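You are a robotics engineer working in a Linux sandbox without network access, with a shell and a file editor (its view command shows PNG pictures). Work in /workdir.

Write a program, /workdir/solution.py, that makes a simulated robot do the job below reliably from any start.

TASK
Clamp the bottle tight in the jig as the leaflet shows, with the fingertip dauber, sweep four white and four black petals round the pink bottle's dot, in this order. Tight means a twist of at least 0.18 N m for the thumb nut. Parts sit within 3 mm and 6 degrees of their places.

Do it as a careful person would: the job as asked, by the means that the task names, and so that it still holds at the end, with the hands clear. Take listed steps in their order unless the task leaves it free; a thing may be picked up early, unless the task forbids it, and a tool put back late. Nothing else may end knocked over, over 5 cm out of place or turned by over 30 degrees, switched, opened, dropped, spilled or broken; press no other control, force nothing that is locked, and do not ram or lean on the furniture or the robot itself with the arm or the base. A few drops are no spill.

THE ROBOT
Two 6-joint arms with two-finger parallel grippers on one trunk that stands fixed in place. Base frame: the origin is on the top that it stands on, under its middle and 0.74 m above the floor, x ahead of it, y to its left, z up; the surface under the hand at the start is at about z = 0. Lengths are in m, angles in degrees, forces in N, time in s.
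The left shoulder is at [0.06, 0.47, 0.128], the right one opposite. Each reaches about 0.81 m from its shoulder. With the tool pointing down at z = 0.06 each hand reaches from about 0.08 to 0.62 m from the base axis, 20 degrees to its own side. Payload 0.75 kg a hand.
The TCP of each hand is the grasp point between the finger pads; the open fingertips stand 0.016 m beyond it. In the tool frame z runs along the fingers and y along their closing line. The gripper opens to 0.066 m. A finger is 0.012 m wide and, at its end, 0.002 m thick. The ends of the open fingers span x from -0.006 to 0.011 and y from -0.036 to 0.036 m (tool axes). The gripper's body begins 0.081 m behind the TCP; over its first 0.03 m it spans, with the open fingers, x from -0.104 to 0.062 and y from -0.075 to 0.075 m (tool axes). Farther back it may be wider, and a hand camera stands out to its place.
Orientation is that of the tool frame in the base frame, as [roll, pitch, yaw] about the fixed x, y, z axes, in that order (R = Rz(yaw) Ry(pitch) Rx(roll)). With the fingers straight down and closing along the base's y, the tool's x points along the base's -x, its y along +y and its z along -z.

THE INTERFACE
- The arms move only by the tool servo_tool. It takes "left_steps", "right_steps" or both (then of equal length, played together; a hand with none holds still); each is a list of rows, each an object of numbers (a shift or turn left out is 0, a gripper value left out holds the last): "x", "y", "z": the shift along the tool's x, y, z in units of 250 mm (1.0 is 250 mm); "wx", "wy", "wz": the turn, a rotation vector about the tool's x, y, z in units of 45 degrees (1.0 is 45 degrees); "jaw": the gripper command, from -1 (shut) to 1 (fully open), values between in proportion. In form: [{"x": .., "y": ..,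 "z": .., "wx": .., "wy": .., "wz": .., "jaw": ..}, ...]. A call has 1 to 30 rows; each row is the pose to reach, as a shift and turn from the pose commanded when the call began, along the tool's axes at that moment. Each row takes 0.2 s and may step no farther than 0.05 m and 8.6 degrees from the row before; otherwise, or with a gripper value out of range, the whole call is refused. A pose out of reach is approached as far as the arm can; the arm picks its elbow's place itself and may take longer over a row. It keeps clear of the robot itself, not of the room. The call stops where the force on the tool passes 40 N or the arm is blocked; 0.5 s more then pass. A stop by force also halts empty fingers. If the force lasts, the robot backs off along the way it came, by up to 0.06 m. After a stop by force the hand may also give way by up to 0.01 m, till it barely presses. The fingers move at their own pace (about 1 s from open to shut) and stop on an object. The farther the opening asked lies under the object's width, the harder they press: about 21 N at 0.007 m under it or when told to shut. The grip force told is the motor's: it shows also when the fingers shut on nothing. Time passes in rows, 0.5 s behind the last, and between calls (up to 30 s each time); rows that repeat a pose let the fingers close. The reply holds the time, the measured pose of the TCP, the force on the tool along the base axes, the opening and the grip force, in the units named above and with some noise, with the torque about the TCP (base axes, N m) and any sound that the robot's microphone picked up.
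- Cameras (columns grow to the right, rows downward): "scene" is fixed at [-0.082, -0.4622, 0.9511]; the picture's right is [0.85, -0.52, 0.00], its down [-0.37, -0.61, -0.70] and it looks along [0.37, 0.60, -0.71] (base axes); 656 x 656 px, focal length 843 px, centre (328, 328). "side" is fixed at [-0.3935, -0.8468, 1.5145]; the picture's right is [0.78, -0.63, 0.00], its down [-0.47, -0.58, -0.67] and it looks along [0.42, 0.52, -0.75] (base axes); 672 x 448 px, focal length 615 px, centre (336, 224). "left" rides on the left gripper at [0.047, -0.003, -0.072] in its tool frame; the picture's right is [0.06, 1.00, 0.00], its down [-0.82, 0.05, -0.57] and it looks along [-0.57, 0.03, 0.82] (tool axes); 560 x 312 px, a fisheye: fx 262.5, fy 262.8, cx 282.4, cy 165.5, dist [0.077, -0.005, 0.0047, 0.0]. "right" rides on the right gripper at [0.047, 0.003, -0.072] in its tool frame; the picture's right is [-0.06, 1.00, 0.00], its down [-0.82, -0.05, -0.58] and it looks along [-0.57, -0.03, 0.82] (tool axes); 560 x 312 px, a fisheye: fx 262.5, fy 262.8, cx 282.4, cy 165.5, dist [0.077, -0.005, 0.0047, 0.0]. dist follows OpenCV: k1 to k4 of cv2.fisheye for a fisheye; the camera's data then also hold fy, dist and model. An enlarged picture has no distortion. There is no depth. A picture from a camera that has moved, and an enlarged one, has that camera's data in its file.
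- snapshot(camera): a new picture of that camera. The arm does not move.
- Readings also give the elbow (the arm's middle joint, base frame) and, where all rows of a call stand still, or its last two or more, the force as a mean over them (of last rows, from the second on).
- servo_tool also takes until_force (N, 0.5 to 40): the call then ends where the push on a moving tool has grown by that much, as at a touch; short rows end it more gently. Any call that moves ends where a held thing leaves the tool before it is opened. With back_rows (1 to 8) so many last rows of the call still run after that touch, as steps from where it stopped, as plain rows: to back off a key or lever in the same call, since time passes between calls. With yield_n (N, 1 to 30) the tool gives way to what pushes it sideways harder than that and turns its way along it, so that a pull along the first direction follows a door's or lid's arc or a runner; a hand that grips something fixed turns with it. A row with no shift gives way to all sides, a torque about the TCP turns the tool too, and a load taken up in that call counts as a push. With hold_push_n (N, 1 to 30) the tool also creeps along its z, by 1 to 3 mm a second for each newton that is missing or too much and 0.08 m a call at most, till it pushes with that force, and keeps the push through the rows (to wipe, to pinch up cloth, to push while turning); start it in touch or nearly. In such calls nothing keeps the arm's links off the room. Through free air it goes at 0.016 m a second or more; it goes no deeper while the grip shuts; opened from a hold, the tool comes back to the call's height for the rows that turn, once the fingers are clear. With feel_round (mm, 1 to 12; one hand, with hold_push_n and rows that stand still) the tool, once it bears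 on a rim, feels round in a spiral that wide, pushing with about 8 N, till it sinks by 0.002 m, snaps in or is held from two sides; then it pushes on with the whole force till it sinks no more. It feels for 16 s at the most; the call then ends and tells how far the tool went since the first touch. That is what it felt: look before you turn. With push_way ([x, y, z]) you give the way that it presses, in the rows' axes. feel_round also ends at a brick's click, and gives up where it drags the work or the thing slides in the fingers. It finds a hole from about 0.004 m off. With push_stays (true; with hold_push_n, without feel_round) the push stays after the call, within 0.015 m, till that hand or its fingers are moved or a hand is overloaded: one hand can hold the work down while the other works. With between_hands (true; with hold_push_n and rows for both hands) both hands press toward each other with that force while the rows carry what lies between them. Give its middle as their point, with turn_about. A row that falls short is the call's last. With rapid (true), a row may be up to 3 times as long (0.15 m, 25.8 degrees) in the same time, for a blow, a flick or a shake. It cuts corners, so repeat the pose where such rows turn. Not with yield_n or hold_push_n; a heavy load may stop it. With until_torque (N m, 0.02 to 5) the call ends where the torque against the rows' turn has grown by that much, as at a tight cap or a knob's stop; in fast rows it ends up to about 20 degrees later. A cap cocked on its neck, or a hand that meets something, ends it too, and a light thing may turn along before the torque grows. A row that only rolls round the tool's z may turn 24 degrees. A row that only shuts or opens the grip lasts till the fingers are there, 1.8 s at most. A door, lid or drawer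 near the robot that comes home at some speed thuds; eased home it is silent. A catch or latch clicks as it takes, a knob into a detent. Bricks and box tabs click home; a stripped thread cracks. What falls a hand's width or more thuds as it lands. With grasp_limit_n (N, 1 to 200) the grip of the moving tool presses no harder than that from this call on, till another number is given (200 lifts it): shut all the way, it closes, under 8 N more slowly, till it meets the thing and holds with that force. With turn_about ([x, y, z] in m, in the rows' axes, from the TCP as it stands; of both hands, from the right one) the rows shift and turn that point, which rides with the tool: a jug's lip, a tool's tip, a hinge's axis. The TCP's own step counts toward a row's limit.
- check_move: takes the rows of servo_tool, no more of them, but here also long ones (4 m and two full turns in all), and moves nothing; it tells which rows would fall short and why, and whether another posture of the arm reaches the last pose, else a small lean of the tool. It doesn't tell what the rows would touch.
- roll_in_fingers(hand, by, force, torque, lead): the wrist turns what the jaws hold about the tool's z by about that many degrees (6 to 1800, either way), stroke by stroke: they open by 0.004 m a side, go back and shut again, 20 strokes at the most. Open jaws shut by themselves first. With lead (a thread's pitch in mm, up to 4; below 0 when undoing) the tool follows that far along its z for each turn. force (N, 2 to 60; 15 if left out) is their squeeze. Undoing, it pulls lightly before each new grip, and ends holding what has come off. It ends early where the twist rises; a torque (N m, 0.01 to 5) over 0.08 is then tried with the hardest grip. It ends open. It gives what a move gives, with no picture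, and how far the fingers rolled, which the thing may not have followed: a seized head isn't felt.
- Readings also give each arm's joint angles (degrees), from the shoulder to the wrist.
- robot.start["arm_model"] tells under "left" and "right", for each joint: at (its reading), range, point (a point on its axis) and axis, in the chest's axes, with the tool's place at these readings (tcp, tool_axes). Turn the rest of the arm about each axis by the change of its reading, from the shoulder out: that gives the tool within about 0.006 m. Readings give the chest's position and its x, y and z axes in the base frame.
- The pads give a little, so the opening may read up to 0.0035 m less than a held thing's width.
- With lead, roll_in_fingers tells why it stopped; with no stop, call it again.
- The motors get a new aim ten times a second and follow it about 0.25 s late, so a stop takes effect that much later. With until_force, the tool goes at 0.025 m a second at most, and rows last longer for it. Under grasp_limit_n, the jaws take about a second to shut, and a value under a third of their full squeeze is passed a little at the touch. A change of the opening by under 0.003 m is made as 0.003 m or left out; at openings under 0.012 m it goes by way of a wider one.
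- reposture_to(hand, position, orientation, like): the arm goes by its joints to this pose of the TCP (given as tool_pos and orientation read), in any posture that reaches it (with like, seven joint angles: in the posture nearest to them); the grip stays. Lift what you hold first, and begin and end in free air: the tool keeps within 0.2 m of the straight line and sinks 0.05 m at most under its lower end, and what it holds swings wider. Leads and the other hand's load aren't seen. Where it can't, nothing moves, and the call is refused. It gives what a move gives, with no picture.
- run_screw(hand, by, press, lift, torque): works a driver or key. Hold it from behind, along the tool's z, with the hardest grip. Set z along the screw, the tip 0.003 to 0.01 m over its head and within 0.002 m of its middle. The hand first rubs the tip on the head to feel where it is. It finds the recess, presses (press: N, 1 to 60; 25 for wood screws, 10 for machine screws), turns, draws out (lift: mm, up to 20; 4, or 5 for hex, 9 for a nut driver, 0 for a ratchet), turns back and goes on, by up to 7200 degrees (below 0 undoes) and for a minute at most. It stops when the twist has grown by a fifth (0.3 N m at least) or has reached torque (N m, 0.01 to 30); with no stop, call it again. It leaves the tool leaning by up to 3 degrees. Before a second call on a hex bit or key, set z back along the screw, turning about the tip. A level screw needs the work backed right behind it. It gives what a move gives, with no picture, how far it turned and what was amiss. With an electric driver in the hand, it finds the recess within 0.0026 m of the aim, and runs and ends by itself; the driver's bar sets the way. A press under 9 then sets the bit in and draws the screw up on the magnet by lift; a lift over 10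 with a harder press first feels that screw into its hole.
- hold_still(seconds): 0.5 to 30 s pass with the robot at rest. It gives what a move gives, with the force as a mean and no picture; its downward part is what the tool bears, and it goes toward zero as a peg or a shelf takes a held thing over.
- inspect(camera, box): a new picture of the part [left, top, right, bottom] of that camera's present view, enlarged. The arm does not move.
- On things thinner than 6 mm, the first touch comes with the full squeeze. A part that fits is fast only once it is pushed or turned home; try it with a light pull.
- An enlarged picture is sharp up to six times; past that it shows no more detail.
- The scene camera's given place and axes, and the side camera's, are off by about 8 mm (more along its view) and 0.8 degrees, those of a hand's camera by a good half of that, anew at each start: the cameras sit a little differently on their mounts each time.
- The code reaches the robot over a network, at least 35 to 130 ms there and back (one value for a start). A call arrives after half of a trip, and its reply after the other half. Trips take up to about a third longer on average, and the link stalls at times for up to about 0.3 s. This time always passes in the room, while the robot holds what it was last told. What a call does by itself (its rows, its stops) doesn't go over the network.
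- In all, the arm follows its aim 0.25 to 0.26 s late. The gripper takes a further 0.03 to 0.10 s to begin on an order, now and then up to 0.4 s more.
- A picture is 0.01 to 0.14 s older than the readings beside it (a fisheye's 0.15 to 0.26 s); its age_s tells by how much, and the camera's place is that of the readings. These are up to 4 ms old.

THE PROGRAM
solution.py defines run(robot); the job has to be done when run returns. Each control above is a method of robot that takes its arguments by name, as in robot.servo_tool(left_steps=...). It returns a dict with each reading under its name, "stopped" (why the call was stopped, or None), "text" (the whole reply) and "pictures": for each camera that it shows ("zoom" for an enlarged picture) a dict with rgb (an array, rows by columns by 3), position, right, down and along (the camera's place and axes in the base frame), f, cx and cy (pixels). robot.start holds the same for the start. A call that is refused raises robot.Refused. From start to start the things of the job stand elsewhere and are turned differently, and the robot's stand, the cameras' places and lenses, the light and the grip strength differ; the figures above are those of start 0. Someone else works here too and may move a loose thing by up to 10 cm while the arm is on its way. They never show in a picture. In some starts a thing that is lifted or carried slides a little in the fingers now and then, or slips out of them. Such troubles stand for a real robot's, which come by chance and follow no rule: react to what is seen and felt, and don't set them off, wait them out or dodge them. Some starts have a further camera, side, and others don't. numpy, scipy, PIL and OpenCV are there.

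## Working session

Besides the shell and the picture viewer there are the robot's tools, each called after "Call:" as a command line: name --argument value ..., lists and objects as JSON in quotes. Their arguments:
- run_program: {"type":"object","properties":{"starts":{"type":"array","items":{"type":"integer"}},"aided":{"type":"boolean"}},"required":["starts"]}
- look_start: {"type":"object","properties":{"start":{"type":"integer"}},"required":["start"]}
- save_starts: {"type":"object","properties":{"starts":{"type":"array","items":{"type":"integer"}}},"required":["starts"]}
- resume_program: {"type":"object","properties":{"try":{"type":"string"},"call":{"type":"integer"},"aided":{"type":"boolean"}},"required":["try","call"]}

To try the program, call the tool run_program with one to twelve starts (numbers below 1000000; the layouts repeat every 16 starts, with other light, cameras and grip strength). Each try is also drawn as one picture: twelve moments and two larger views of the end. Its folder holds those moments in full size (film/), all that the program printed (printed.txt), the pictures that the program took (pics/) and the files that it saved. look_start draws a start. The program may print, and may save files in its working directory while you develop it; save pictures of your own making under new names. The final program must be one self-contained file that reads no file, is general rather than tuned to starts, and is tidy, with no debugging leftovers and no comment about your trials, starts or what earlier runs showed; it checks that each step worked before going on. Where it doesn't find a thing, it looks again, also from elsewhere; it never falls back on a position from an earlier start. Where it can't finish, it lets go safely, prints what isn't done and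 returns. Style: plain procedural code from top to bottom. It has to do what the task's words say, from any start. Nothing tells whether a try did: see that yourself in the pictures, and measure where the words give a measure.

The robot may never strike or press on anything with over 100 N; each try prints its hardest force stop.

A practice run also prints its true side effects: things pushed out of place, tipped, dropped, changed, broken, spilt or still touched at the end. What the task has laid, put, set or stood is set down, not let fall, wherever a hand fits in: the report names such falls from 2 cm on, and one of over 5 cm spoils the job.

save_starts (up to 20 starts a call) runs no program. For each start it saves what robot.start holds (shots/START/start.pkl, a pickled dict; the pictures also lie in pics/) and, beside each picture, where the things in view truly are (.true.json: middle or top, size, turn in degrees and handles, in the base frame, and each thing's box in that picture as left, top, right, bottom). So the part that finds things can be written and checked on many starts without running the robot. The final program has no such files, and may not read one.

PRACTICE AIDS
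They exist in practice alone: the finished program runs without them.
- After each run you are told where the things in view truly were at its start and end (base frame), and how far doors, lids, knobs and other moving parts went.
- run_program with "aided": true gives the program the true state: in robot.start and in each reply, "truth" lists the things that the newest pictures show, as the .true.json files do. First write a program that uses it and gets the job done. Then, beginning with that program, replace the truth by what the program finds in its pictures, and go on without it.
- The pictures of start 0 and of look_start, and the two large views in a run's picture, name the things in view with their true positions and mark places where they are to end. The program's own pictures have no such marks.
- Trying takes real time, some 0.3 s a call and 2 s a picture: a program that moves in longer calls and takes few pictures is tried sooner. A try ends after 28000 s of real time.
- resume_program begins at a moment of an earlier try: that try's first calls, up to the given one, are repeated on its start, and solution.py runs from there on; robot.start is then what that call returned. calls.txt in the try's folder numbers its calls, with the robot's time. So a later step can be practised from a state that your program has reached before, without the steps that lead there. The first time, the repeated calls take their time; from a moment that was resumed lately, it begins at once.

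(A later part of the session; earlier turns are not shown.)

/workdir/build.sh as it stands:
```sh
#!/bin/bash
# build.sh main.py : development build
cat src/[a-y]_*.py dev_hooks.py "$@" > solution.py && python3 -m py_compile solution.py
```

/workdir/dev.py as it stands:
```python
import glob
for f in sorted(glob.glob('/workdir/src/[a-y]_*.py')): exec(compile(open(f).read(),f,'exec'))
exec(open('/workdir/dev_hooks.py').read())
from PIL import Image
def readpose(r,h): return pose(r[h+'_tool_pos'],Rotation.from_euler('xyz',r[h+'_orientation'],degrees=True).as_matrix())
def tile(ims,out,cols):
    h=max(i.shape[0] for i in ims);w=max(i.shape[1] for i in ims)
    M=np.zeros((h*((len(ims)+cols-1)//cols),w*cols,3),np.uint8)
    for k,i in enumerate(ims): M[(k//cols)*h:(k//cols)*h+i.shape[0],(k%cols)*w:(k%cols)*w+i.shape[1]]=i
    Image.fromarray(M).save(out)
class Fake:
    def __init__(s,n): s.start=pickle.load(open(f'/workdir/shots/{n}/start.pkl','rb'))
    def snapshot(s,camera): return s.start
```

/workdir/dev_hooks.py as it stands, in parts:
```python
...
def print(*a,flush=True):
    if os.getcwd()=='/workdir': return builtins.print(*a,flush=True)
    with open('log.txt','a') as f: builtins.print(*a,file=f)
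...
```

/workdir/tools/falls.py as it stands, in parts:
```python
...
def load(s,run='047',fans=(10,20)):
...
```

```bash
cd /workdir; cat src/i_nuts.py src/k_main.py; cat dev_hooks.py tools/common.py
```

```text
# ---------------------------------------------------------------- the thumb nuts

WRIST_END = 160.0      # degrees either way; the last joint's angle falls as the tool turns clockwise
NUT_SEAT = 106.0
TIGHT, FIRM = 0.25, 0.32      # twists as read, in N m: the wrist's own friction adds about 0.05 to the nut's


def roll(arm, degrees, **options):
    """Turns the tool about its own axis, clockwise as seen from behind."""
    count = int(abs(degrees) / 23) + 1
    return play(arm, [{"wz": float(degrees * k / count / 45)} for k in range(1, count + 1)], **options)


def twist(arm):
    return -arm["read"][:3, 2] @ arm["reply"][arm["side"] + "_moment"]


def over_nut(arm, nut, off_axis=0.0):
    """The upright tool, turned as it is now, with its fingertips beside a nut's rim."""
    turned_nut = pose(nut["pose"][:3, 3]) @ turn("z", heading(hand_pose(arm)))
    return turned_nut @ grip_pose(3.9 - off_axis, 5.5, 0)


def regrip(arm, room, nut, wrist, off_axis=0.0):
    """Opens the fingers round a nut on its stud, turns the wrist back to this angle and takes hold again."""
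    set_opening(arm, 42, 2)
    settle(arm, over_nut(arm, nut), (2, 2, 2), 1.5)
    roll(arm, arm["angles"][5] - wrist)
    height = nut["pose"][2, 3]
    if not sight_part(arm, room, nut, snapshot(arm), 2, 0):
        raise Failed("the thumb nut is not seen on its stud")
    nut["pose"][2, 3] = (2 * height + nut["pose"][2, 3]) / 3
    settle(arm, over_nut(arm, nut, off_axis), (1, 1, 1.2), 1.0)
    set_opening(arm, 0, 2)
    if not 23 < arm["opening"] < 31:
        raise Failed("the fingers missed the thumb nut")


def come_to_nut(arm, room, nut):
    set_opening(arm, 42, 2)
    tool = min((nut["pose"] @ turn("z", yaw) @ grip_pose(3.9, 5.5, 0) for yaw in yaws_of(nut)),
               key=lambda T: crampedness(arm, room, obstacles(arm, room, nut), T, 42))
    travel(arm, room, shift(z=0.04) @ tool)
    view = snapshot(arm)
    sight_jig(arm, room, view)
    if not sight_part(arm, room, nut, view, 2, 0):
        raise Failed("the thumb nut is not seen on its stud")
    settle(arm, shift(z=0.02) @ over_nut(arm, nut), (1.5, 1.5, 4), 1.0)
    glide(arm, over_nut(arm, nut), 8)


def run_down(arm, room, nut):
    """Turns a nut down its stud, stroke by stroke, until it bears on the clamp bar."""
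    for _ in range(14):
        regrip(arm, room, nut, WRIST_END)
        stopped = roll(arm, arm["angles"][5] + WRIST_END, hold_push_n=3, until_torque=0.08)["stopped"]
        lower = nut["pose"][2, 3] - 1.25 * MM * (WRIST_END - arm["angles"][5]) / 360
        nut["pose"][2, 3] = max(lower, (NUT_SEAT - 0.5) * MM)
        debug("stroke to", arm["angles"][5], stopped, lower / MM, arm["reply"]["t"]);truth(arm["robot"], "nut")
        if stopped and lower < (NUT_SEAT + 3) * MM:
            return
    raise Failed("a thumb nut does not run down its stud")


def tighten(arm, room, nut):
    """Turns a nut on in small steps until the twist is firm, or is tight and the fingers give."""
    for attempt in range(4):
        regrip(arm, room, nut, float(np.clip(arm["angles"][5], -90, WRIST_END)), 2.5)
        twists = [0.0]
        while len(twists) < 12 and np.mean(twists[-2:]) < FIRM:
            roll(arm, 3 if twists[-1] > 0.12 else 5)
            twists.append(twist(arm))
        debug("twists", np.array(twists));truth(arm["robot"], "nut")
        if np.convolve(twists, [0.5, 0.5]).max() >= (TIGHT if attempt else FIRM):
            return
    raise Failed("a thumb nut does not get tight")


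def fasten(arm, room, nut):
    """Runs a nut down its stud, unless it is down already, and tightens it."""
    come_to_nut(arm, room, nut)
    if not nut.get("down"):
        run_down(arm, room, nut)
        nut["down"] = True
    tighten(arm, room, nut)
    set_opening(arm, 42, 2)
    draw_back(arm, (STUD_TOP + 25) * MM)

# ---------------------------------------------------------------- the job

# For each arm: where it looks from, and what it looks for.
DUTIES = {"left": (NEAR_FAN + FAR_FAN[::-1], ((BOTTLE, 1), (STOP, 2), (SADDLE, 2), (REST, 1), (BAR, 1), (NUT, 2))),
          "right": (FAR_FAN, ((HANDLE, 1),))}
# Petals: the paint, the distance from the dot in mm, and the angles at which the arc starts and ends.
PETALS = [("white", 15.8, *ends) for ends in ((-5, 95), (185, 85), (5, -95), (175, 275))]
PETALS += [("black", 13.3, *ends) for ends in ((-50, 50), (130, 230), (140, 40), (220, 320))]


def get_clear(arm, room):
    """After a failed step: finds out whether the hand still holds its part, and draws it away from the work."""
    note(arm, arm["robot"].hold_still(seconds=1.0))
    if arm["opening"] < EMPTY:
        arm["load"] = None
    if arm["load"]:
        glide(arm, shift(z=0.015) @ hand_pose(arm), 5)
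        sight_load(arm, room, snapshot(arm))
    else:
        set_opening(arm, max(arm["opening"] + 10, 30), 3)
        if hand_pose(arm)[2, 3] < 0.17:
            glide(arm, hand_pose(arm) @ shift(z=-0.03), 8)
    rise_clear(arm, room)


def persist(arm, room, step, *arguments):
    """Does a step; where it fails, gets clear, looks over the table again and starts it anew."""
    for attempt in range(6):
        try:
            if attempt:
                get_clear(arm, room)
                if not arm["load"] and room["walls"]:
                    find_loose(arm, room, *DUTIES[arm["side"]])
            mark(step, arguments, attempt)
            return step(arm, room, *arguments)
        except Failed as failure:
            print("Trouble:", failure)
            trouble = failure
    raise trouble


def put_down(arm, room):
    """Ends an arm's work safely: stands whatever it holds on the table, and goes home."""
    get_clear(arm, room)
    if arm["load"]:
        if arm["load"]["kind"] is DAUBER:
            put_dauber_back(arm, room)
        elif arm["load"]["kind"] is BOTTLE:
            lay_bottle(arm, room)
        else:
            set_aside(arm, room)
    go_home(arm, room)


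def survey(left, right, room):
    """Calibrates both arms on the jig, and finds the walls, the rack and the loose parts."""
    persist(right, room, calibrate_on_jig)
    views = persist(right, room, look_round, DUTIES["right"][0])
    persist(right, room, go_home)
    persist(left, room, calibrate_on_jig)
    left_views = persist(left, room, look_round, DUTIES["left"][0])
    room["walls"] = find_walls(left_views + views)
    room["racks"] = find_rack(left, room, left_views)
    persist(left, room, find_loose, *DUTIES["left"], left_views)


def find_tools(arm, room):
    """Finds the dauber and the paints on the palette."""
    views = find_loose(arm, room, *DUTIES["right"])
    room["paints"] = find_paints(views, arm["foot"] + [0.35, 0.2, 0], 0.35)
    if not room["paints"]:
        room["paints"] = find_paints(look_round(arm, room, FAR_FAN, -10), arm["foot"] + [0.35, 0.2, 0], 0.35)
    if not room["paints"]:
        raise Failed("the palette is not found")


def run(robot):
    robot = Counter(robot)
    left, right = new_arm(robot, "left"), new_arm(robot, "right")
    room = {"jig": None, "racks": [], "parts": [], "walls": [], "paints": None, "dot": None}
    STATE.update(robot=robot, left=left, right=right, room=room)
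    to_do = ["saddles", "end stops", "neck rest", "bottle", "clamp bar", "thumb nuts", "white petals", "black petals",
             "dauber back in its block"]
    arm = None
    try:
        room["jig"] = find_jig(robot)
        survey(left, right, room)
        arm = left
        for y in (-105, -15):
            persist(arm, room, fit_part, SADDLE, (0, y, SLOT_FLOOR), 12)
        to_do.remove("saddles")
        for y in (-154, 154):
            persist(arm, room, fit_part, STOP, (0, y, SLOT_FLOOR), 12)
        to_do.remove("end stops")
        persist(arm, room, fit_part, REST, (0, 90, PLATE), 105)
        to_do.remove("neck rest")
        persist(arm, room, fit_bottle)
        to_do.remove("bottle")
        persist(arm, room, fit_part, BAR, (0, 90, 92), 31)
        to_do.remove("clamp bar")
        nuts = []
        for x, y in STUDS[::-1]:
            nuts.append(persist(arm, room, fit_part, NUT, (x, y, 113), 10))
            persist(arm, room, fasten, nuts[-1])
        persist(arm, room, fasten, nuts[0])
        to_do.remove("thumb nuts")
        persist(arm, room, go_home)

        arm = right
        persist(arm, room, find_tools)
        for paint in ("white", "black"):
            for petal in PETALS:
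                if petal[0] == paint and not any(persist(arm, room, paint_petal, *petal) for _ in range(2)):
                    print("A %s petal is swept, but hardly shows." % paint)
            to_do.remove(paint + " petals")
        persist(arm, room, put_dauber_back)
        to_do.remove("dauber back in its block")
        persist(arm, room, go_home)
        print("The bottle is clamped and the petals are painted.")
    except Failed as failure:
        print("Stopped: %s. Not done: %s." % (failure, ", ".join(to_do) or "going home"))
        for _ in range(3 if arm else 0):
            try:
                put_down(arm, room)
                break
            except Failed as further:
                print("Trouble:", further)
    finally:
        finish(robot)

import pickle
np.set_printoptions(precision=2,suppress=True,linewidth=200)
TRACE=[];RECORDS=[];KEPT=[0]
import builtins,os
def print(*a,flush=True):
    if os.getcwd()=='/workdir': return builtins.print(*a,flush=True)
    with open('log.txt','a') as f: builtins.print(*a,file=f)
def debug(*a): print(*a)
def show(v): return np.r_[v[:3]/MM,v[3:]/DEG]
def gap(A,B): return show(to_vector(inv(A)@B))
def draw(view,camera,things,blockers=(),scale=2,col=(255,0,0)):
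    im=cv2.resize(view['rgb'],None,fx=scale,fy=scale,interpolation=cv2.INTER_CUBIC)
    for t in things:
        e=visible_edges(view,camera,t,list(things)+list(blockers))
        if not len(e): continue
        px,n=traces(view,inv(camera)@t['pose'],e)
        o,s=nearest_steps(view,px,n,2,t["shape"].get("tint"))
        for p,oo,ss in zip((px+0.5)*scale-0.5,o,s):
            cv2.circle(im,(int(round(p[0]*16)),int(round(p[1]*16))),12,(0,255,0) if abs(oo)<1.2 and ss>0.055 else col,-1,cv2.LINE_AA,4)
    return im
def keep(name,view,camera,things,blockers=()):
    KEPT[0]+=1
    cv2.imwrite('k%03d_%s.jpg'%(KEPT[0],name),draw(view,camera,things,blockers,2 if view.get('model')=='fisheye' else 1)[...,::-1])
    print('   [k%03d]'%KEPT[0])
def record(name,arm,view,**more):
    RECORDS.append(dict(name=name,side=arm['side'],view={k:x for k,x in view.items() if k not in("image","tones","open","blockers")},tool=hand_pose(arm),mount=arm['mount'],angles=arm['angles'],read=arm['read'],opening=arm['opening'],errors=arm['errors'],**more))
def dump():
    pickle.dump(RECORDS,open('records.pkl','wb'));np.savetxt('trace.txt',np.array(TRACE),'%.2f')
class Counter:
    def __init__(s,r): s.r=r; s.n=0; s.start=r.start; s.Refused=r.Refused
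    def __getattr__(s,k):
        f=getattr(s.r,k)
        def g(**kw):
            s.n+=1; return f(**kw)
        return g
def save_state(name,robot,**state):
    def strip(o):
        return {k:(None if k in('robot','reply') else v) for k,v in o.items()} if isinstance(o,dict) and 'robot' in o else o
    pickle.dump({'n':robot.n,**{k:strip(v) for k,v in state.items()}},open('state_%s.pkl'%name,'wb'))
    print('STATE',name,'after call',robot.n,flush=True)
def load_state(path,robot):
    st=pickle.load(open(path,'rb'));kinds={k['name']:k for k in(SADDLE,STOP,REST,BOTTLE,BAR,NUT,HOLDER,HANDLE)}
    robot.n=st.get('n',273)
    for v in st.values():
        if isinstance(v,dict) and 'robot' in v: v['robot']=robot;note(v,robot.hold_still(seconds=0.5))
    for p in st['room']['parts']:
        p['kind']=kinds.get(p['kind']['name'],p['kind']);p['shape']=p['kind']['shape']
    return st
def refresh(room):
    room['jig']['shape']=jig_shape()
    for f in room['fixtures']+room['walls']: f['shape'].setdefault('tint',None)
STATE={}
def mark(step,arguments,attempt):
    robot=STATE['robot'];k=STATE['k']=STATE.get('k',0)+1
    name=step.__name__+''.join(' '+(a['name'] if isinstance(a,dict) and 'name' in a else str(a) if isinstance(a,(str,int,float)) or (isinstance(a,tuple) and not isinstance(a[0],tuple)) else '') for a in arguments)
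    print('=====',k,name,'attempt',attempt,'call',robot.n,'t',max(STATE[s]['reply']['t'] for s in('left','right')))
    def strip(o): return {k:(None if k in('robot','reply') else v) for k,v in o.items()}
    pickle.dump({'n':robot.n,'left':strip(STATE['left']),'right':strip(STATE['right']),'room':STATE['room']},open('state_%02d.pkl'%k,'wb'))
def finish(robot):
    print('===== END call',robot.n,'t',max(STATE[s]['reply']['t'] for s in('left','right')));dump()
def resume(robot,path):
    robot=Counter(robot);st=pickle.load(open(path,'rb'))
    kinds={(k['name'],len(k['skin'])):k for k in(SADDLE,STOP,REST,BOTTLE,BAR,NUT,HOLDER,HANDLE,DAUBER)}
    robot.n=st['n']
    for s in('left','right'): st[s]['robot']=robot
    reply=robot.hold_still(seconds=0.5)
    for s in('left','right'): note(st[s],reply)
    for p in st['room']['parts']:
        p['kind']=kinds[p['kind']['name'],len(p['kind']['skin'])];p['shape']=p['kind']['shape']
    for t in [st['room']['jig']]: t.setdefault('doubt',np.zeros((6,6)))
    STATE.update(robot=robot,left=st['left'],right=st['right'],room=st['room'])
    return robot,st['left'],st['right'],st['room']

NAMES={'bottle saddle':SADDLE,'end stop':STOP,'neck rest':REST,'clamp bar':BAR,'thumb nut':NUT,'pink bottle':BOTTLE}
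TRUE_JIG=shift(0.275,0.11)
def truth_room(robot,room):
    F=room['jig']['pose']@inv(TRUE_JIG)
    room['parts']=[]
    for t in robot.start['truth']:
        if t['name'] in NAMES:
            k=NAMES[t['name']]
            T=shift(t['centre'][0],t['centre'][1],t['foot_top_z'][0])@turn('z',t['yaw']+90) if k is not BOTTLE else shift(*t['centre'])@turn('z',-90)
            room['parts'].append({**placed(k['shape'],F@T),'kind':k})
    room['fixtures']=[room['jig'],placed(rack_shape(),F@shift(0.43,0.41))]
    room['walls']=[placed(shape([],[block((-600,900),(622,900),(-10,900)),block((-600,900),(575,900),(250,900)),solid([(x,y,z) for x,z in((530,0),(610,270),(900,0),(900,270)) for y in(-600,340)]),solid([(x,y,z) for x,z in((580,0),(630,270),(900,0),(900,270)) for y in(340,700)])]),F)]
def survey_views(arm,room):
    for bearing,radius,lean in((-2,0.27,25),(-22,0.27,25),(-42,0.27,25),(-62,0.27,25),(-82,0.27,25),(-50,0.42,10),(-28,0.42,10),(-5,0.40,10)):
        T=pose(arm['foot']+arm['errors'][10:]*MM)@turn('z',bearing)@shift(radius,0,0.25)@turn('y',lean)@DOWN
        travel(arm,room,T); record('survey',arm,snapshot(arm))
def where(room,T): return gap(room['jig']['pose'],T)
def truth(robot,name,camera='side'):
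    if 'truth' not in robot.start: return
    p=robot.snapshot(camera=camera if camera in robot.start['pictures'] else 'scene');print('   TRUTH',[(t['centre'],t['yaw'],t['tilt']) for t in p['truth'] if name in t['name'] and (name!='nut' or t['centre'][2]>.02)])
```

```bash
cd /workdir; cat src/j_paint.py
```

```text
# ---------------------------------------------------------------- the dauber

DAUBER_GRIP = grip_pose(0, 38, -28)
DAUBER_SEAT = (0, 0, 4 * MM)    # where its tip stands in the block


def facing(arm, point):
    """The upright dauber's pose with its tip at a point, turned so that the hand leans toward the arm's foot."""
    return pose(point) @ turn("z", np.arctan2(*(arm["foot"] - point)[1::-1]) / DEG)


def take_dauber(arm, room):
    """Draws the dauber out of its block, which is found under it."""
    dauber = loose(room, HANDLE)[0]
    holder = {**placed(HOLDER["shape"], shift(*dauber["pose"][:2, 3])), "kind": HOLDER}
    set_opening(arm, 34, 4)
    travel(arm, room, facing(arm, dauber["pose"][:3, 3]) @ shift(0.04, 0, 0.03) @ DAUBER_GRIP)
    for way, mm, degrees in (((0.015, 0, 0.005), 6, 25), ((0, 0, 0), 2, 2)):
        view = snapshot(arm)
        if not sight_part(arm, room, holder, view, mm, degrees):
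            raise Failed("the dauber's block is not where it was")
        dauber["pose"] = upright = facing(arm, carry(holder["pose"], DAUBER_SEAT))
        if not sight_part(arm, room, dauber, view, 1, 0, 3):
            raise Failed("the dauber is not seen in its block")
        dauber["pose"] = upright
        glide(arm, facing(arm, dauber["pose"][:3, 3]) @ shift(*way) @ DAUBER_GRIP, 10)
    settle(arm, facing(arm, dauber["pose"][:3, 3]) @ DAUBER_GRIP, (1, 1, 1.5), 1.0)
    arm["grip"] = inv(hand_pose(arm)) @ dauber["pose"]
    set_opening(arm, 0, 3)
    debug("closed", arm["opening"])
    if not 11 < arm["opening"] < 20:
        raise Failed("the fingers missed the dauber")
    room["parts"] = [part for part in room["parts"] if part["kind"] is not HOLDER] + [holder]
    dauber.update(kind=DAUBER, shape=DAUBER["shape"])
    arm["load"] = dauber
    glide(arm, shift(z=0.05) @ hand_pose(arm), 6)
    sight_load(arm, room, snapshot(arm))


def come_to_holder(arm, room, holder):
    """Brings the held dauber over its block, which is searched for if it is not where it was."""
    for attempt in range(2):
        if attempt:
            views = look_round(arm, room, FAR_FAN)
            near = np.linalg.norm(level(0) - holder["pose"][:3, 3], axis=-1) < 0.15
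            holder["pose"] = find_flat(views, holder["shape"], near & open_table(arm, room))
            refine(views, holder, [])
        travel(arm, room, shift(z=0.055) @ facing(arm, carry(holder["pose"], DAUBER_SEAT)) @ inv(arm["grip"]))
        if sight_part(arm, room, holder, snapshot(arm), 6, 25, rise=1):
            return
    raise Failed("the dauber's block is not found")


def put_dauber_back(arm, room):
    """Stands the dauber in its block, without pushing: the fit is close and the block is light."""
    if not arm["load"]:
        take_dauber(arm, room)
    dauber, holder = arm["load"], loose(room, HOLDER)[0]
    come_to_holder(arm, room, holder)
    for _ in range(4):
        for height, mm in ((42, 6), (36, 2)):
            view = snapshot(arm)
            sight_load(arm, room, view)
            if not sight_part(arm, room, holder, view, mm, mm):
                raise Failed("the dauber's block is not where it was")
            place = facing(arm, carry(holder["pose"], DAUBER_SEAT))
            settle(arm, shift(z=height * MM) @ place, (0.8, 0.8, 2), 0.7, point=arm["grip"])
        ease_down(arm, place, 18)
        if off_place(arm, place)[2] < 6 * MM:
            break
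        glide(arm, shift(z=0.045 - off_place(arm, place)[2]) @ hand_pose(arm), 6)
    else:
        raise Failed("the dauber does not go into its block")
    let_go(arm, 19)
    dauber.update(kind=HANDLE, shape=HANDLE["shape"], pose=place)
    look_at_seated(arm, room, dauber)
    if np.linalg.norm(dauber["pose"][:3, 3] - place[:3, 3]) > 7 * MM:
        raise Failed("the dauber does not stand in its block")


# ---------------------------------------------------------------- painting

BALL = shift(z=6 * MM)         # the middle of the dauber's round tip
BODY = 35.8 * MM               # the bottle's radius
PRESS = 2.0 * MM               # how far the tip's command lies under what it touches, for a good newton
FRICTION = 0.7
GIVE = np.array([[0.4, 0, -0.25], [0, 2.85, 0], [-0.25, 0, 1]])    # the arm's relative give: inward, sideways, upward


def ball(arm):
    return (hand_pose(arm) @ arm["grip"] @ BALL)[:3, 3]


def round_dot(dot, along, across, above=0.0):
    """Points over the bottle's side, from their distances along its surface from the dot."""
    angle = np.asarray(across) / BODY
    return carry(dot, np.stack([along + 0 * angle, (BODY + above) * np.sin(angle), (BODY + above) * np.cos(angle) - BODY], -1))


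def creep(arm, point, elbow=0.4):
    """Sends the tip's command to a point and tilts the hand so that the elbow opens by at least so many degrees.

    The joints then keep sliding the same way and their friction stays the same, so that the
    command's lead over the tip tells how hard it presses. Returns that lead.
    """
    aim, held = arm["aim"], inv(arm["grip"] @ BALL)
    inward = unit((arm["foot"] - aim[:3, 3]) * [1, 1, 0])
    tilted = Rotation.from_rotvec(np.outer([0, 1], np.cross(inward, [0, 0, DEG]))).as_matrix() @ aim[:3, :3]
    angles = [angles_for(arm, T @ held) for T in (aim, pose(point, tilted[0]), pose(point, tilted[1]))]
    if any(each is None for each in angles):
        raise Failed("the dauber's way is out of reach")
    before, level, leaning = angles
    tilt = max((before[2] - elbow - level[2]) / (leaning[2] - level[2]), 0.2)
    tools = forward(arm, np.array([before, level + tilt * (leaning - level)]))[0]
    play(arm, [row(to_vector(inv(tools[0]) @ tools[1]))])
    arm["aim"] = true_pose(arm, level + tilt * (leaning - level)) @ inv(held)
    return arm["aim"][:3, 3] - ball(arm)


def touch_down(arm, point, doubt):
    """Sets the tip's middle lightly down on a point whose height is known within doubt.

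    Returns the lead that the command has in free air.
    """
    above = facing(arm, point) @ shift(0.008, 0, doubt + 0.013) @ turn("y", 9)
    settle(arm, above, (3, 3, 2), 1.5, point=arm["grip"] @ BALL)
    arm["aim"] = hand_pose(arm) @ arm["grip"] @ BALL
    leads = [creep(arm, arm["aim"][:3, 3] - 0.004 * above[:3, 0], 2.0) for _ in range(2)][1:]
    for height in (6, 4, 2, 0):
        lead = np.r_[np.mean(leads[-2:], 0)[:2], np.mean(leads, 0)[2]]
        leads.append(creep(arm, point + lead + [0, 0, doubt + height * MM]))
    debug("leads", np.array(leads)[:, 2] / MM)
    lead, stalled = np.mean(leads[-4:], 0), False
    while ball(arm)[2] > point[2] - doubt - 2 * MM:
        height = ball(arm)[2]
        creep(arm, np.r_[point[:2], height - (2 if stalled else 1) * PRESS] + lead)
        debug("   down", (ball(arm) - point) / MM, (arm["aim"][:3, 3] - ball(arm) - lead) / MM)
        if stalled and height - ball(arm)[2] < 0.8 * MM:
            return lead
        stalled = height - ball(arm)[2] < 0.8 * MM
    raise Failed("the dauber's tip meets nothing")


def sweep(arm, dot, radius, start, end):
    """Sweeps one petal, an arc round the dot. The arm is soft sideways: its command must run ahead by what it gives."""
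    def arc(angle):
        place = radius * np.cos(angle * DEG), radius * np.sin(angle * DEG)
        point = round_dot(dot, *place, 6 * MM)
        return point, unit(point - round_dot(dot, *place))

    point, normal = arc(start)
    lead, axes = touch_down(arm, point, 3 * MM), facing(arm, point)[:3, :3]
    sunk = (ball(arm) - point) @ normal / normal[2]
    stride, angle, extra = np.sign(end - start) * 2.2 * MM / radius / DEG, start, np.zeros(3)
    for _ in range(40):
        if (end - angle) / stride < 0.3:
            glide(arm, shift(z=0.03) @ hand_pose(arm), 15)
            return
        point, normal = arc(angle + stride)
        way = arc(angle + 1.4 * stride)[0] - ball(arm)
        way = unit(way - (way @ normal) * normal)
        push = FRICTION * way - normal
        ahead = axes @ (GIVE @ axes.T @ (PRESS * push / -push[2]) + [0, 0.8 * MM * way @ axes[:, 1], 0])
        now = creep(arm, point + lead + ahead + extra + [0, 0, sunk])
        miss = point - ball(arm)
        height = -miss @ normal / normal[2]
        sunk = max(min(sunk, (sunk + height) / 2), height - PRESS / 2)
        extra += 0.4 * (miss + [0, 0, height]) * [1, 1, 0]
        local = carry(inv(dot), ball(arm))
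        across = BODY * np.arctan2(local[1], local[2] + BODY)
        angle += wrap(np.arctan2(across, local[0]) / DEG - angle)
        debug("  r %.1f a %.0f h %.1f" % (np.hypot(local[0], across) / MM, angle, height / MM), "extra", extra @ axes / MM, "lead", (now - lead) @ axes / MM)
        if np.linalg.norm(now - lead) > 0.02 or np.linalg.norm(miss) > 0.008:
            break
    raise Failed("the dauber does not get along its petal")


def look_past_dauber(arm, room, point, aside=0.04):
    """A view of a point from beside it, with the dauber upright and measured afresh."""
    travel(arm, room, facing(arm, point) @ shift(0.04, aside, 0.05) @ inv(arm["grip"]))
    view = snapshot(arm)
    for _ in range(2):
        sight_load(arm, room, view)
    sight_jig(arm, room, view)
    return with_tones(arm, view)


def tip_paint(arm, view):
    """The paint that shows on the dauber's tip, or None."""
    spots = np.array(list(product((2.5, 4), (-2, 0, 2), (2, 3)))) * MM
    light, _, yellow = np.median(sample(view["tones"], project(view, carry(inv(arm["mount"]) @ arm["grip"], spots))), 0)
    debug("tip", light, yellow)
    return "black" if light < -0.52 else "white" if yellow < -0.1 else None


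def sight_paints(arm, room):
    """Finds the blobs on the palette afresh: from either side of it, else from high above."""
    middle = (room["paints"]["white"] + room["paints"]["black"]) / 2
    for aside in (0.065, -0.065, None):
        views = [look_past_dauber(arm, room, middle + [0, 0, 0.01], aside)] if aside else look_round(arm, room, FAR_FAN)
        record("pal", arm, views[0], grip=arm["grip"])
        paints = find_paints(views, middle, 0.13)
        if paints:
            room["paints"] = paints
            return
    raise Failed("the palette is not found")


def dip(arm, room, paint):
    """Loads the dauber's tip from a blob on the palette."""
    sight_paints(arm, room)
    point = room["paints"][paint] + [0, 0, 8 * MM]
    travel(arm, room, facing(arm, point) @ shift(0.008, 0, 0.03) @ inv(arm["grip"]))
    touch_down(arm, point, 5 * MM)
    debug("dip", (ball(arm) - point) / MM)
    glide(arm, shift(z=0.04) @ hand_pose(arm), 15)


def unrolled(view, dot, reach):
    """The bottle's side round a dot, in cells of half a millimetre: distances along and across, tones and what is shown."""
    along, across = np.meshgrid(*[np.arange(-half, half, 0.5 * MM) for half in reach])
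    return (along, across, *shown_at(view, view["tones"], round_dot(dot, along, across)))


def sight_dot(view, dot, reach):
    """The dot's frame, from the darkest spot on the bottle within reach (along, across) of a guess; None if there is none."""
    along, across, tones, shown = unrolled(view, dot, np.array(reach) + 0.012)
    light = tones[..., 0]
    dark = (cv2.GaussianBlur(light, (0, 0), 14) - cv2.GaussianBlur(light, (0, 0), 4)) * (cv2.erode(np.uint8(shown), np.ones((25, 25))) > 0)
    dark *= (np.abs(along) < reach[0]) & (np.abs(across) < reach[1])
    spot = np.array([along.flat[dark.argmax()], across.flat[dark.argmax()]])
    if dark.max() < 0.1:
        return None
    for _ in range(3):
        near = np.hypot(along - spot[0], across - spot[1]) < 9 * MM
        weight = (np.percentile(light[near], 80) - 0.1 - light).clip(0) * near
        spot = np.array([(weight * along).sum(), (weight * across).sum()]) / weight.sum()
    debug("dot by", spot / MM, "darkness", dark.max())
    return dot @ shift(spot[0], 0, -BODY) @ turn("x", -spot[1] / BODY / DEG) @ shift(z=BODY)


def find_dot(arm, room):
    """Finds the dot on the bottle's upper side, from one side of it or else from the other."""
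    guess = room["jig"]["pose"] @ shift(0, -0.055, AXIS * MM + BODY) @ turn("z", 90)
    for aside in (0.04, -0.04):
        view = look_past_dauber(arm, room, guess[:3, 3], aside)
        record("d", arm, view, dot=guess, grip=arm["grip"])
        room["dot"] = sight_dot(view, guess, (0.03, 0.022))
        if room["dot"] is not None:
            debug("DOT", where(room, room["dot"]))
            return
    raise Failed("the bottle's dot is not found")


def paint_petal(arm, room, paint, radius, start, end):
    """Dips the dauber, sees that its tip has taken the paint, and sweeps a petal. Returns whether the petal shows."""
    if not arm["load"]:
        take_dauber(arm, room)
    if room["dot"] is None:
        find_dot(arm, room)
    dip(arm, room, paint)
    dot = room["dot"]
    before = look_past_dauber(arm, room, dot[:3, 3])
    record("w", arm, before, dot=dot, grip=arm["grip"])
    if tip_paint(arm, before) != paint:
        raise Failed("the dauber has not taken the %s paint" % paint)
    glide(arm, facing(arm, dot[:3, 3]) @ shift(0.02, 0, 0.03) @ inv(arm["grip"]))
    sweep(arm, dot, radius * MM, start, end)
    after = look_past_dauber(arm, room, dot[:3, 3])
    record("w", arm, after, dot=dot, grip=arm["grip"])

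    def change(distance, angles):
        line = round_dot(dot, distance * MM * np.cos(angles * DEG), distance * MM * np.sin(angles * DEG))[None]
        return (shown_at(after, after["tones"], line)[0] - shown_at(before, before["tones"], line)[0])[0]

    light, red, _ = change(radius, np.linspace(start, end, 13)).min(0) - np.median(change(32, np.arange(0, 360, 15)), 0)
    debug("petal change", light, red)
    return (red if paint == "white" else light) < -0.04
```

```bash
cd /workdir; cat tools/ed.py; cat /tmp/t2.py; cat tools/falls.py; cat /tmp/x2.py; ls runs | tail -25
```

```text
class Ed:
    def __init__(s,p): s.p='/workdir/src/'+p;s.s=open(s.p).read()
    def rep(s,a,b,new):
        i=s.s.index(a);s.s=s.s[:i]+new+(s.s[s.s.index(b,i+1):] if b else '');s.save()
    def sub(s,a,b):
        assert s.s.count(a)==1,(s.s.count(a),a)
        s.s=s.s.replace(a,b);s.save()
    def add(s,t): s.s+=t;s.save()
    def save(s): open(s.p,'w').write(s.s)
import sys;sys.path.insert(0,'/workdir/tools')
from falls import *
import time
LOG=[]
S.debug=lambda *a:LOG.append(' '.join(map(str,a)))
SORTS=eval(sys.argv[1]);FANS=eval(sys.argv[2])
def test(s):
    out=[];tiles=[]
    arm,room,views,T=load(s,fans=FANS)
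    for sort,count in ((STOP,2),(SADDLE,2),(REST,1),(BAR,1),(NUT,2)):
        del LOG[:];t=time.time()
        found=find_parts(arm,room,views,sort,count,sort in SORTS if False else any(sort is x for x in SORTS))
        room['parts']+=found
        if not any(sort is x for x in SORTS): continue
        out.append('%d %s %.0fs: %s'%(s,sort['name'],time.time()-t,'; '.join(against(room,p,T) for p in found)))
        out+=['        '+' '.join(a.split()[1:])+' '+' '.join(b.split()[-11:]) for a,b in zip(LOG[::2],LOG[1::2]) if float(b.split()[-1])>0.35]
        for part in found:
            v=max(views,key=lambda v:len(visible_edges(v,v['camera'],part,v['blockers']))/np.linalg.norm(v['camera'][:3,3]-part['pose'][:3,3]))
            px=project(v,carry(inv(v['camera'])@part['pose'],sort['skin'].mean(0)));im=draw(v,v['camera'],[part],v['blockers'],2)
            tiles.append(cv2.getRectSubPix(im,(200,200),tuple(map(float,px*2))))
    while len(tiles)<8: tiles.append(np.zeros((200,200,3),np.uint8))
    return out,np.hstack(tiles)
from multiprocessing import Pool
cv2.setNumThreads(1)
res=Pool(2).map(test,eval(sys.argv[3]),1)
for o,_ in res: print('\n'.join(o))
cv2.imwrite('/tmp/m.png',np.vstack([t for _,t in res])[...,::-1])
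import sys,pickle,glob;sys.path.insert(0,'/workdir')
import solution as S
from solution import *
def load(s,run='047',fans=(10,20)):
    d='/workdir/runs/%s_start%d/'%(run,s)
    st=pickle.load(open(d+'state_07.pkl','rb'));room,arm=st['room'],st['left']
    kinds={(k['name'],len(k['skin'])):k for k in(SADDLE,STOP,REST,BOTTLE,BAR,NUT,HOLDER,HANDLE,DAUBER)}
    R=[r for r in pickle.load(open(d+'records.pkl','rb')) if r['name']=='survey' and r['side']=='left'][fans[0]:fans[1]]
    views=[]
    for r in R:
        a=dict(arm,mount=r['mount'],opening=r['opening'],angles=r['angles'],read=r['read'],errors=r['errors'],load=None)
        correct(a,r['tool'])
        views.append(with_tones(a,prepare(r['view'])))
    try: T=pickle.load(open(d+'truth_left.pkl','rb'))
    except Exception: T=[]
    room['parts']=[]
    return arm,room,views,T
def against(room,part,T):
    F=TRUE_JIG@inv(room['jig']['pose']);P=F@part['pose'];sk=part['kind']['skin'];c=carry(P,(sk.min(0)+sk.max(0))/2)
    own=[t for t in T if NAMES.get(t['name']) is part['kind']]
    tilt=np.degrees(np.arccos(P[2,2].clip(-1,1)))
    if not own: return 'at %s tilt %.0f'%(c*1000,tilt)
    t=min(own,key=lambda t:np.linalg.norm(c-t['centre']))
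    return 'off %s tilt %.0f/%s'%(np.round((c-t['centre'])*1000),tilt,t['tilt'])

def tell(robot, label):
    out=[]
    for cam in ('scene','side','left','right'):
        if cam in robot.start['pictures']:
            out+= [t for t in robot.snapshot(camera=cam)['truth'] if not any(t['centre']==o['centre'] for o in out)]
    pickle.dump(out,open('truth_%s.pkl'%label,'wb'))
    for t in out:
        if 'leaf' not in t['name'] and 'rack' not in t['name']: print('   T',label,t['name'],t['centre'],t['yaw'],t['tilt'],t['foot_top_z'])

def drop(arm,rng,extra=8):
    way=np.r_[rng.uniform(-0.02,0.02,2),0.06]
    R=hand_pose(arm)[:3,:3]
    k=rng.integers(0,4)
    jaw=2*(arm['opening']+extra)/FULL_OPENING-1
    rows=[row(np.r_[R.T@way*(i+1)/6,0,0,0],min(jaw,1) if i>=k else None) for i in range(6)]
    z=carry(hand_pose(arm),cargo_of(arm))[:,2].min()
    arm['robot'].servo_tool(**{arm['side']+'_steps':rows})
    note(arm,arm['robot'].hold_still(seconds=1.0))
    print('DROP',arm['load']['kind']['name'],'from',z,'+',k)
    arm['load']['fitted']=True;arm['load']=None

def run(robot):
    robot = Counter(robot)
    left, right = new_arm(robot, "left"), new_arm(robot, "right")
    room = {"jig": None, "racks": [], "parts": [], "walls": [], "paints": None, "dot": None}
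    STATE.update(robot=robot, left=left, right=right, room=room)
    rng=np.random.default_rng(int(abs(robot.start['left_tool_pos'][0])*1e5))
    try:
        room["jig"] = find_jig(robot)
        survey(left, right, room)
        tell(robot,'before')
        arm=left
        for sort,seat in ((SADDLE,(0,-105,6)),(SADDLE,(0,-15,6)),(STOP,(0,-154,6)),(STOP,(0,154,6)),(REST,(0,90,18)),(BAR,(0,90,92)),(NUT,(36,90,113)),(NUT,(-36,90,113)),(BOTTLE,0)):
            try:
                mark(take,(sort,),0)
                if sort is BOTTLE:
                    b=loose(room,BOTTLE)[0]
                    grip = grip_pose(NECK_PINCH, 0, 45, CORNER)
                    set_opening(arm, FULL_OPENING, 4)
                    travel(arm, room, shift(z=0.08) @ b["pose"] @ grip)
                    for rise, mm in ((0.03, 6), (0.006, 3)):
                        view = snapshot(arm);sight_jig(arm, room, view);sight_part(arm, room, b, view, mm, mm / 2)
                        glide(arm, shift(z=rise) @ b["pose"] @ grip, 10)
                    pinch_neck(arm, b, grip)
                    glide(arm, shift(z=0.06) @ b["pose"] @ shift(0.008) @ grip, 6)
                    drop(arm,rng,15)
                else:
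                    take(arm,room,loose(room,sort),room['jig']['pose']@pose(np.array(seat)*MM))
                    drop(arm,rng,4)
            except Failed as f:
                print('Trouble:',f)
                if arm['load']: arm['load']['fitted']=True
                set_opening(arm,50,3);arm['load']=None
                glide(arm, hand_pose(arm) @ shift(z=-0.05), 8)
        mark(look_round,(),0)
        look_round(arm,room,DUTIES['left'][0]);look_round(arm,room,DUTIES['left'][0],10)
        go_home(arm,room)
        tell(robot,'left')
        arm=right
        find_tools(arm,room)
        take_dauber(arm,room)
        drop(arm,rng,4)
        mark(look_round,(),0)
        look_round(arm,room,FAR_FAN);look_round(arm,room,FAR_FAN,10)
        go_home(arm,room)
        tell(robot,'end')
    except Failed as f:
        print('Stopped',f)
    finally:
        finish(robot)
042_start7
042_start9
043_start10
044_start10
045_start10
046_start16
046_start17
046_start18
046_start19
046_start20
046_start21
046_start22
046_start23
046_start24
046_start25
046_start26
046_start27
047_start0
047_start1
047_start2
047_start3
047_start4
047_start5
047_start6
047_start9
```

```bash
cd /workdir; cat sum.sh step.sh; grep -h twists runs/046_start*/log.txt | cut -c1-150 | head -50
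```

```text
#!/bin/bash
# sum.sh run : steps and troubles of each start
for d in $(ls -d runs/$1_start* | sort -t t -k3 -n); do echo "## $d"; awk '/^=====/{s=$2" "$3" "$4" "$5" "$6" "$7" "$8" "$9" "$10" "$11; sub(/attempt/,"a",s); last=$0} /^Trouble|^Stopped|^The bottle|^FAILED/{print "  ["s"] "$0} END{print "  "last}' $d/log.txt | cut -c1-200; tail -3 $d/printed.txt; done
#!/bin/bash
# step.sh rundir from [to] : log of steps
awk -v a=$2 -v b=${3:-$2} '/^=====/{on=($2>=a && $2<=b)} on' runs/$1/log.txt | awk '/^   \[k/{printf " %s",$1;next}{printf "\n%s",$0}' | sed 's/  */ /g; s/stopped in row [0-9]* (\w* hand): //; s/; the commanded pose is now the measured one//' | cut -c1-150; echo
twists [ 0.   -0.03  0.25  0.35  0.39]
twists [0.   0.37 0.4 ]
twists [0.   0.42 0.27]
twists [0.   0.38 0.48]
twists [0.   0.08 0.31 0.35]
twists [0.   0.07 0.41 0.5 ]
twists [0.   0.4  0.46]
twists [0.   0.37 0.38]
twists [ 0.    0.1  -0.04  0.26  0.4 ]
twists [0.   0.28 0.35 0.24 0.27 0.21 0.06 0.04 0.22 0.38 0.43]
twists [ 0.    0.09 -0.02  0.32  0.47]
twists [0.   0.28 0.46]
twists [0.   0.41 0.47]
twists [0.   0.29 0.32 0.39]
twists [0.   0.47 0.52]
twists [0.   0.16 0.09 0.01 0.02 0.32 0.5 ]
twists [0.   0.29 0.32 0.35]
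twists [0.   0.27 0.2  0.21 0.15 0.14 0.13 0.08 0.01 0.18 0.34 0.54]
twists [0.   0.2  0.23 0.1  0.04 0.3  0.39]
twists [0.   0.31 0.35]
twists [0.   0.44 0.39]
twists [0.   0.39 0.45]
twists [0.   0.03 0.3  0.46]
twists [ 0.   -0.04  0.23  0.41  0.49]
twists [0.   0.29 0.39]
twists [0.   0.22 0.23 0.35 0.39]
twists [0.   0.26 0.4 ]
twists [0.   0.38 0.5 ]
twists [ 0.   -0.02  0.28  0.35  0.39]
twists [0.   0.   0.16 0.37 0.53]
```

```bash
cd /workdir; cat tools/unroll.py; ./build.sh tools/common.py; for s in 16 17 18 19 20 21 22 24 25 27; do python3 tools/unroll.py runs/046_start$s w >/dev/null 2>&1; cp /tmp/m.png /tmp/m_$s.png; done; python3 -c "
import cv2
im=cv2.imread('/tmp/m_16.png');print(im.shape)"
```

```text
import sys
exec(open('/workdir/dev.py').read())
R=pickle.load(open(sys.argv[1]+'/records.pkl','rb'))
ims=[]
for r in R:
    if r['name']!=(sys.argv[2] if len(sys.argv)>2 else 'z'): continue
    v=r['view'];cam=r['tool']@r['mount'];dot=r['dot']
    a,b=np.meshgrid(np.arange(-30,30,.25)*MM,np.arange(-50,50,.25)*MM)
    px=project(v,carry(inv(cam),round_dot(dot,-b,-a)))
    im=sample(v['rgb'],px);im[~in_frame(v,px,0)]=0;im=im.copy()
    g=im.astype(float).mean(-1);m=(np.hypot(a,b)<.012);w=np.clip(np.percentile(g[m],85)*.8-g,0,None)*m
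    print(len(ims),(w*-b).sum()/w.sum()/MM,(w*-a).sum()/w.sum()/MM)
    for q in(10,19): cv2.circle(im,(120,200),q*4,(0,255,0),1,cv2.LINE_AA)
    ims.append(im)
tile(ims,'/tmp/m.png',5)
(1600, 1200, 3)
```

```bash
cd /workdir; python3 -c "
import cv2,numpy as np,pickle
t=[]
for s in (16,17,18,19,20,21,22,24,25,27):
    im=cv2.imread('/tmp/m_%d.png'%s)
    n=len([r for r in pickle.load(open('runs/046_start%d/records.pkl'%s,'rb')) if r['name']=='w'])-1
    c=im[400*(n//5)+80:400*(n//5)+320,240*(n%5):240*(n%5)+240]
    c=cv2.resize(c,None,fx=1.3,fy=1.3);cv2.putText(c,str(s),(5,20),0,0.7,(255,0,0),2);t.append(c)
cv2.imwrite('/tmp/m.png',np.vstack([np.hstack(t[:5]),np.hstack(t[5:])]))"
```

```text
(no output)
```

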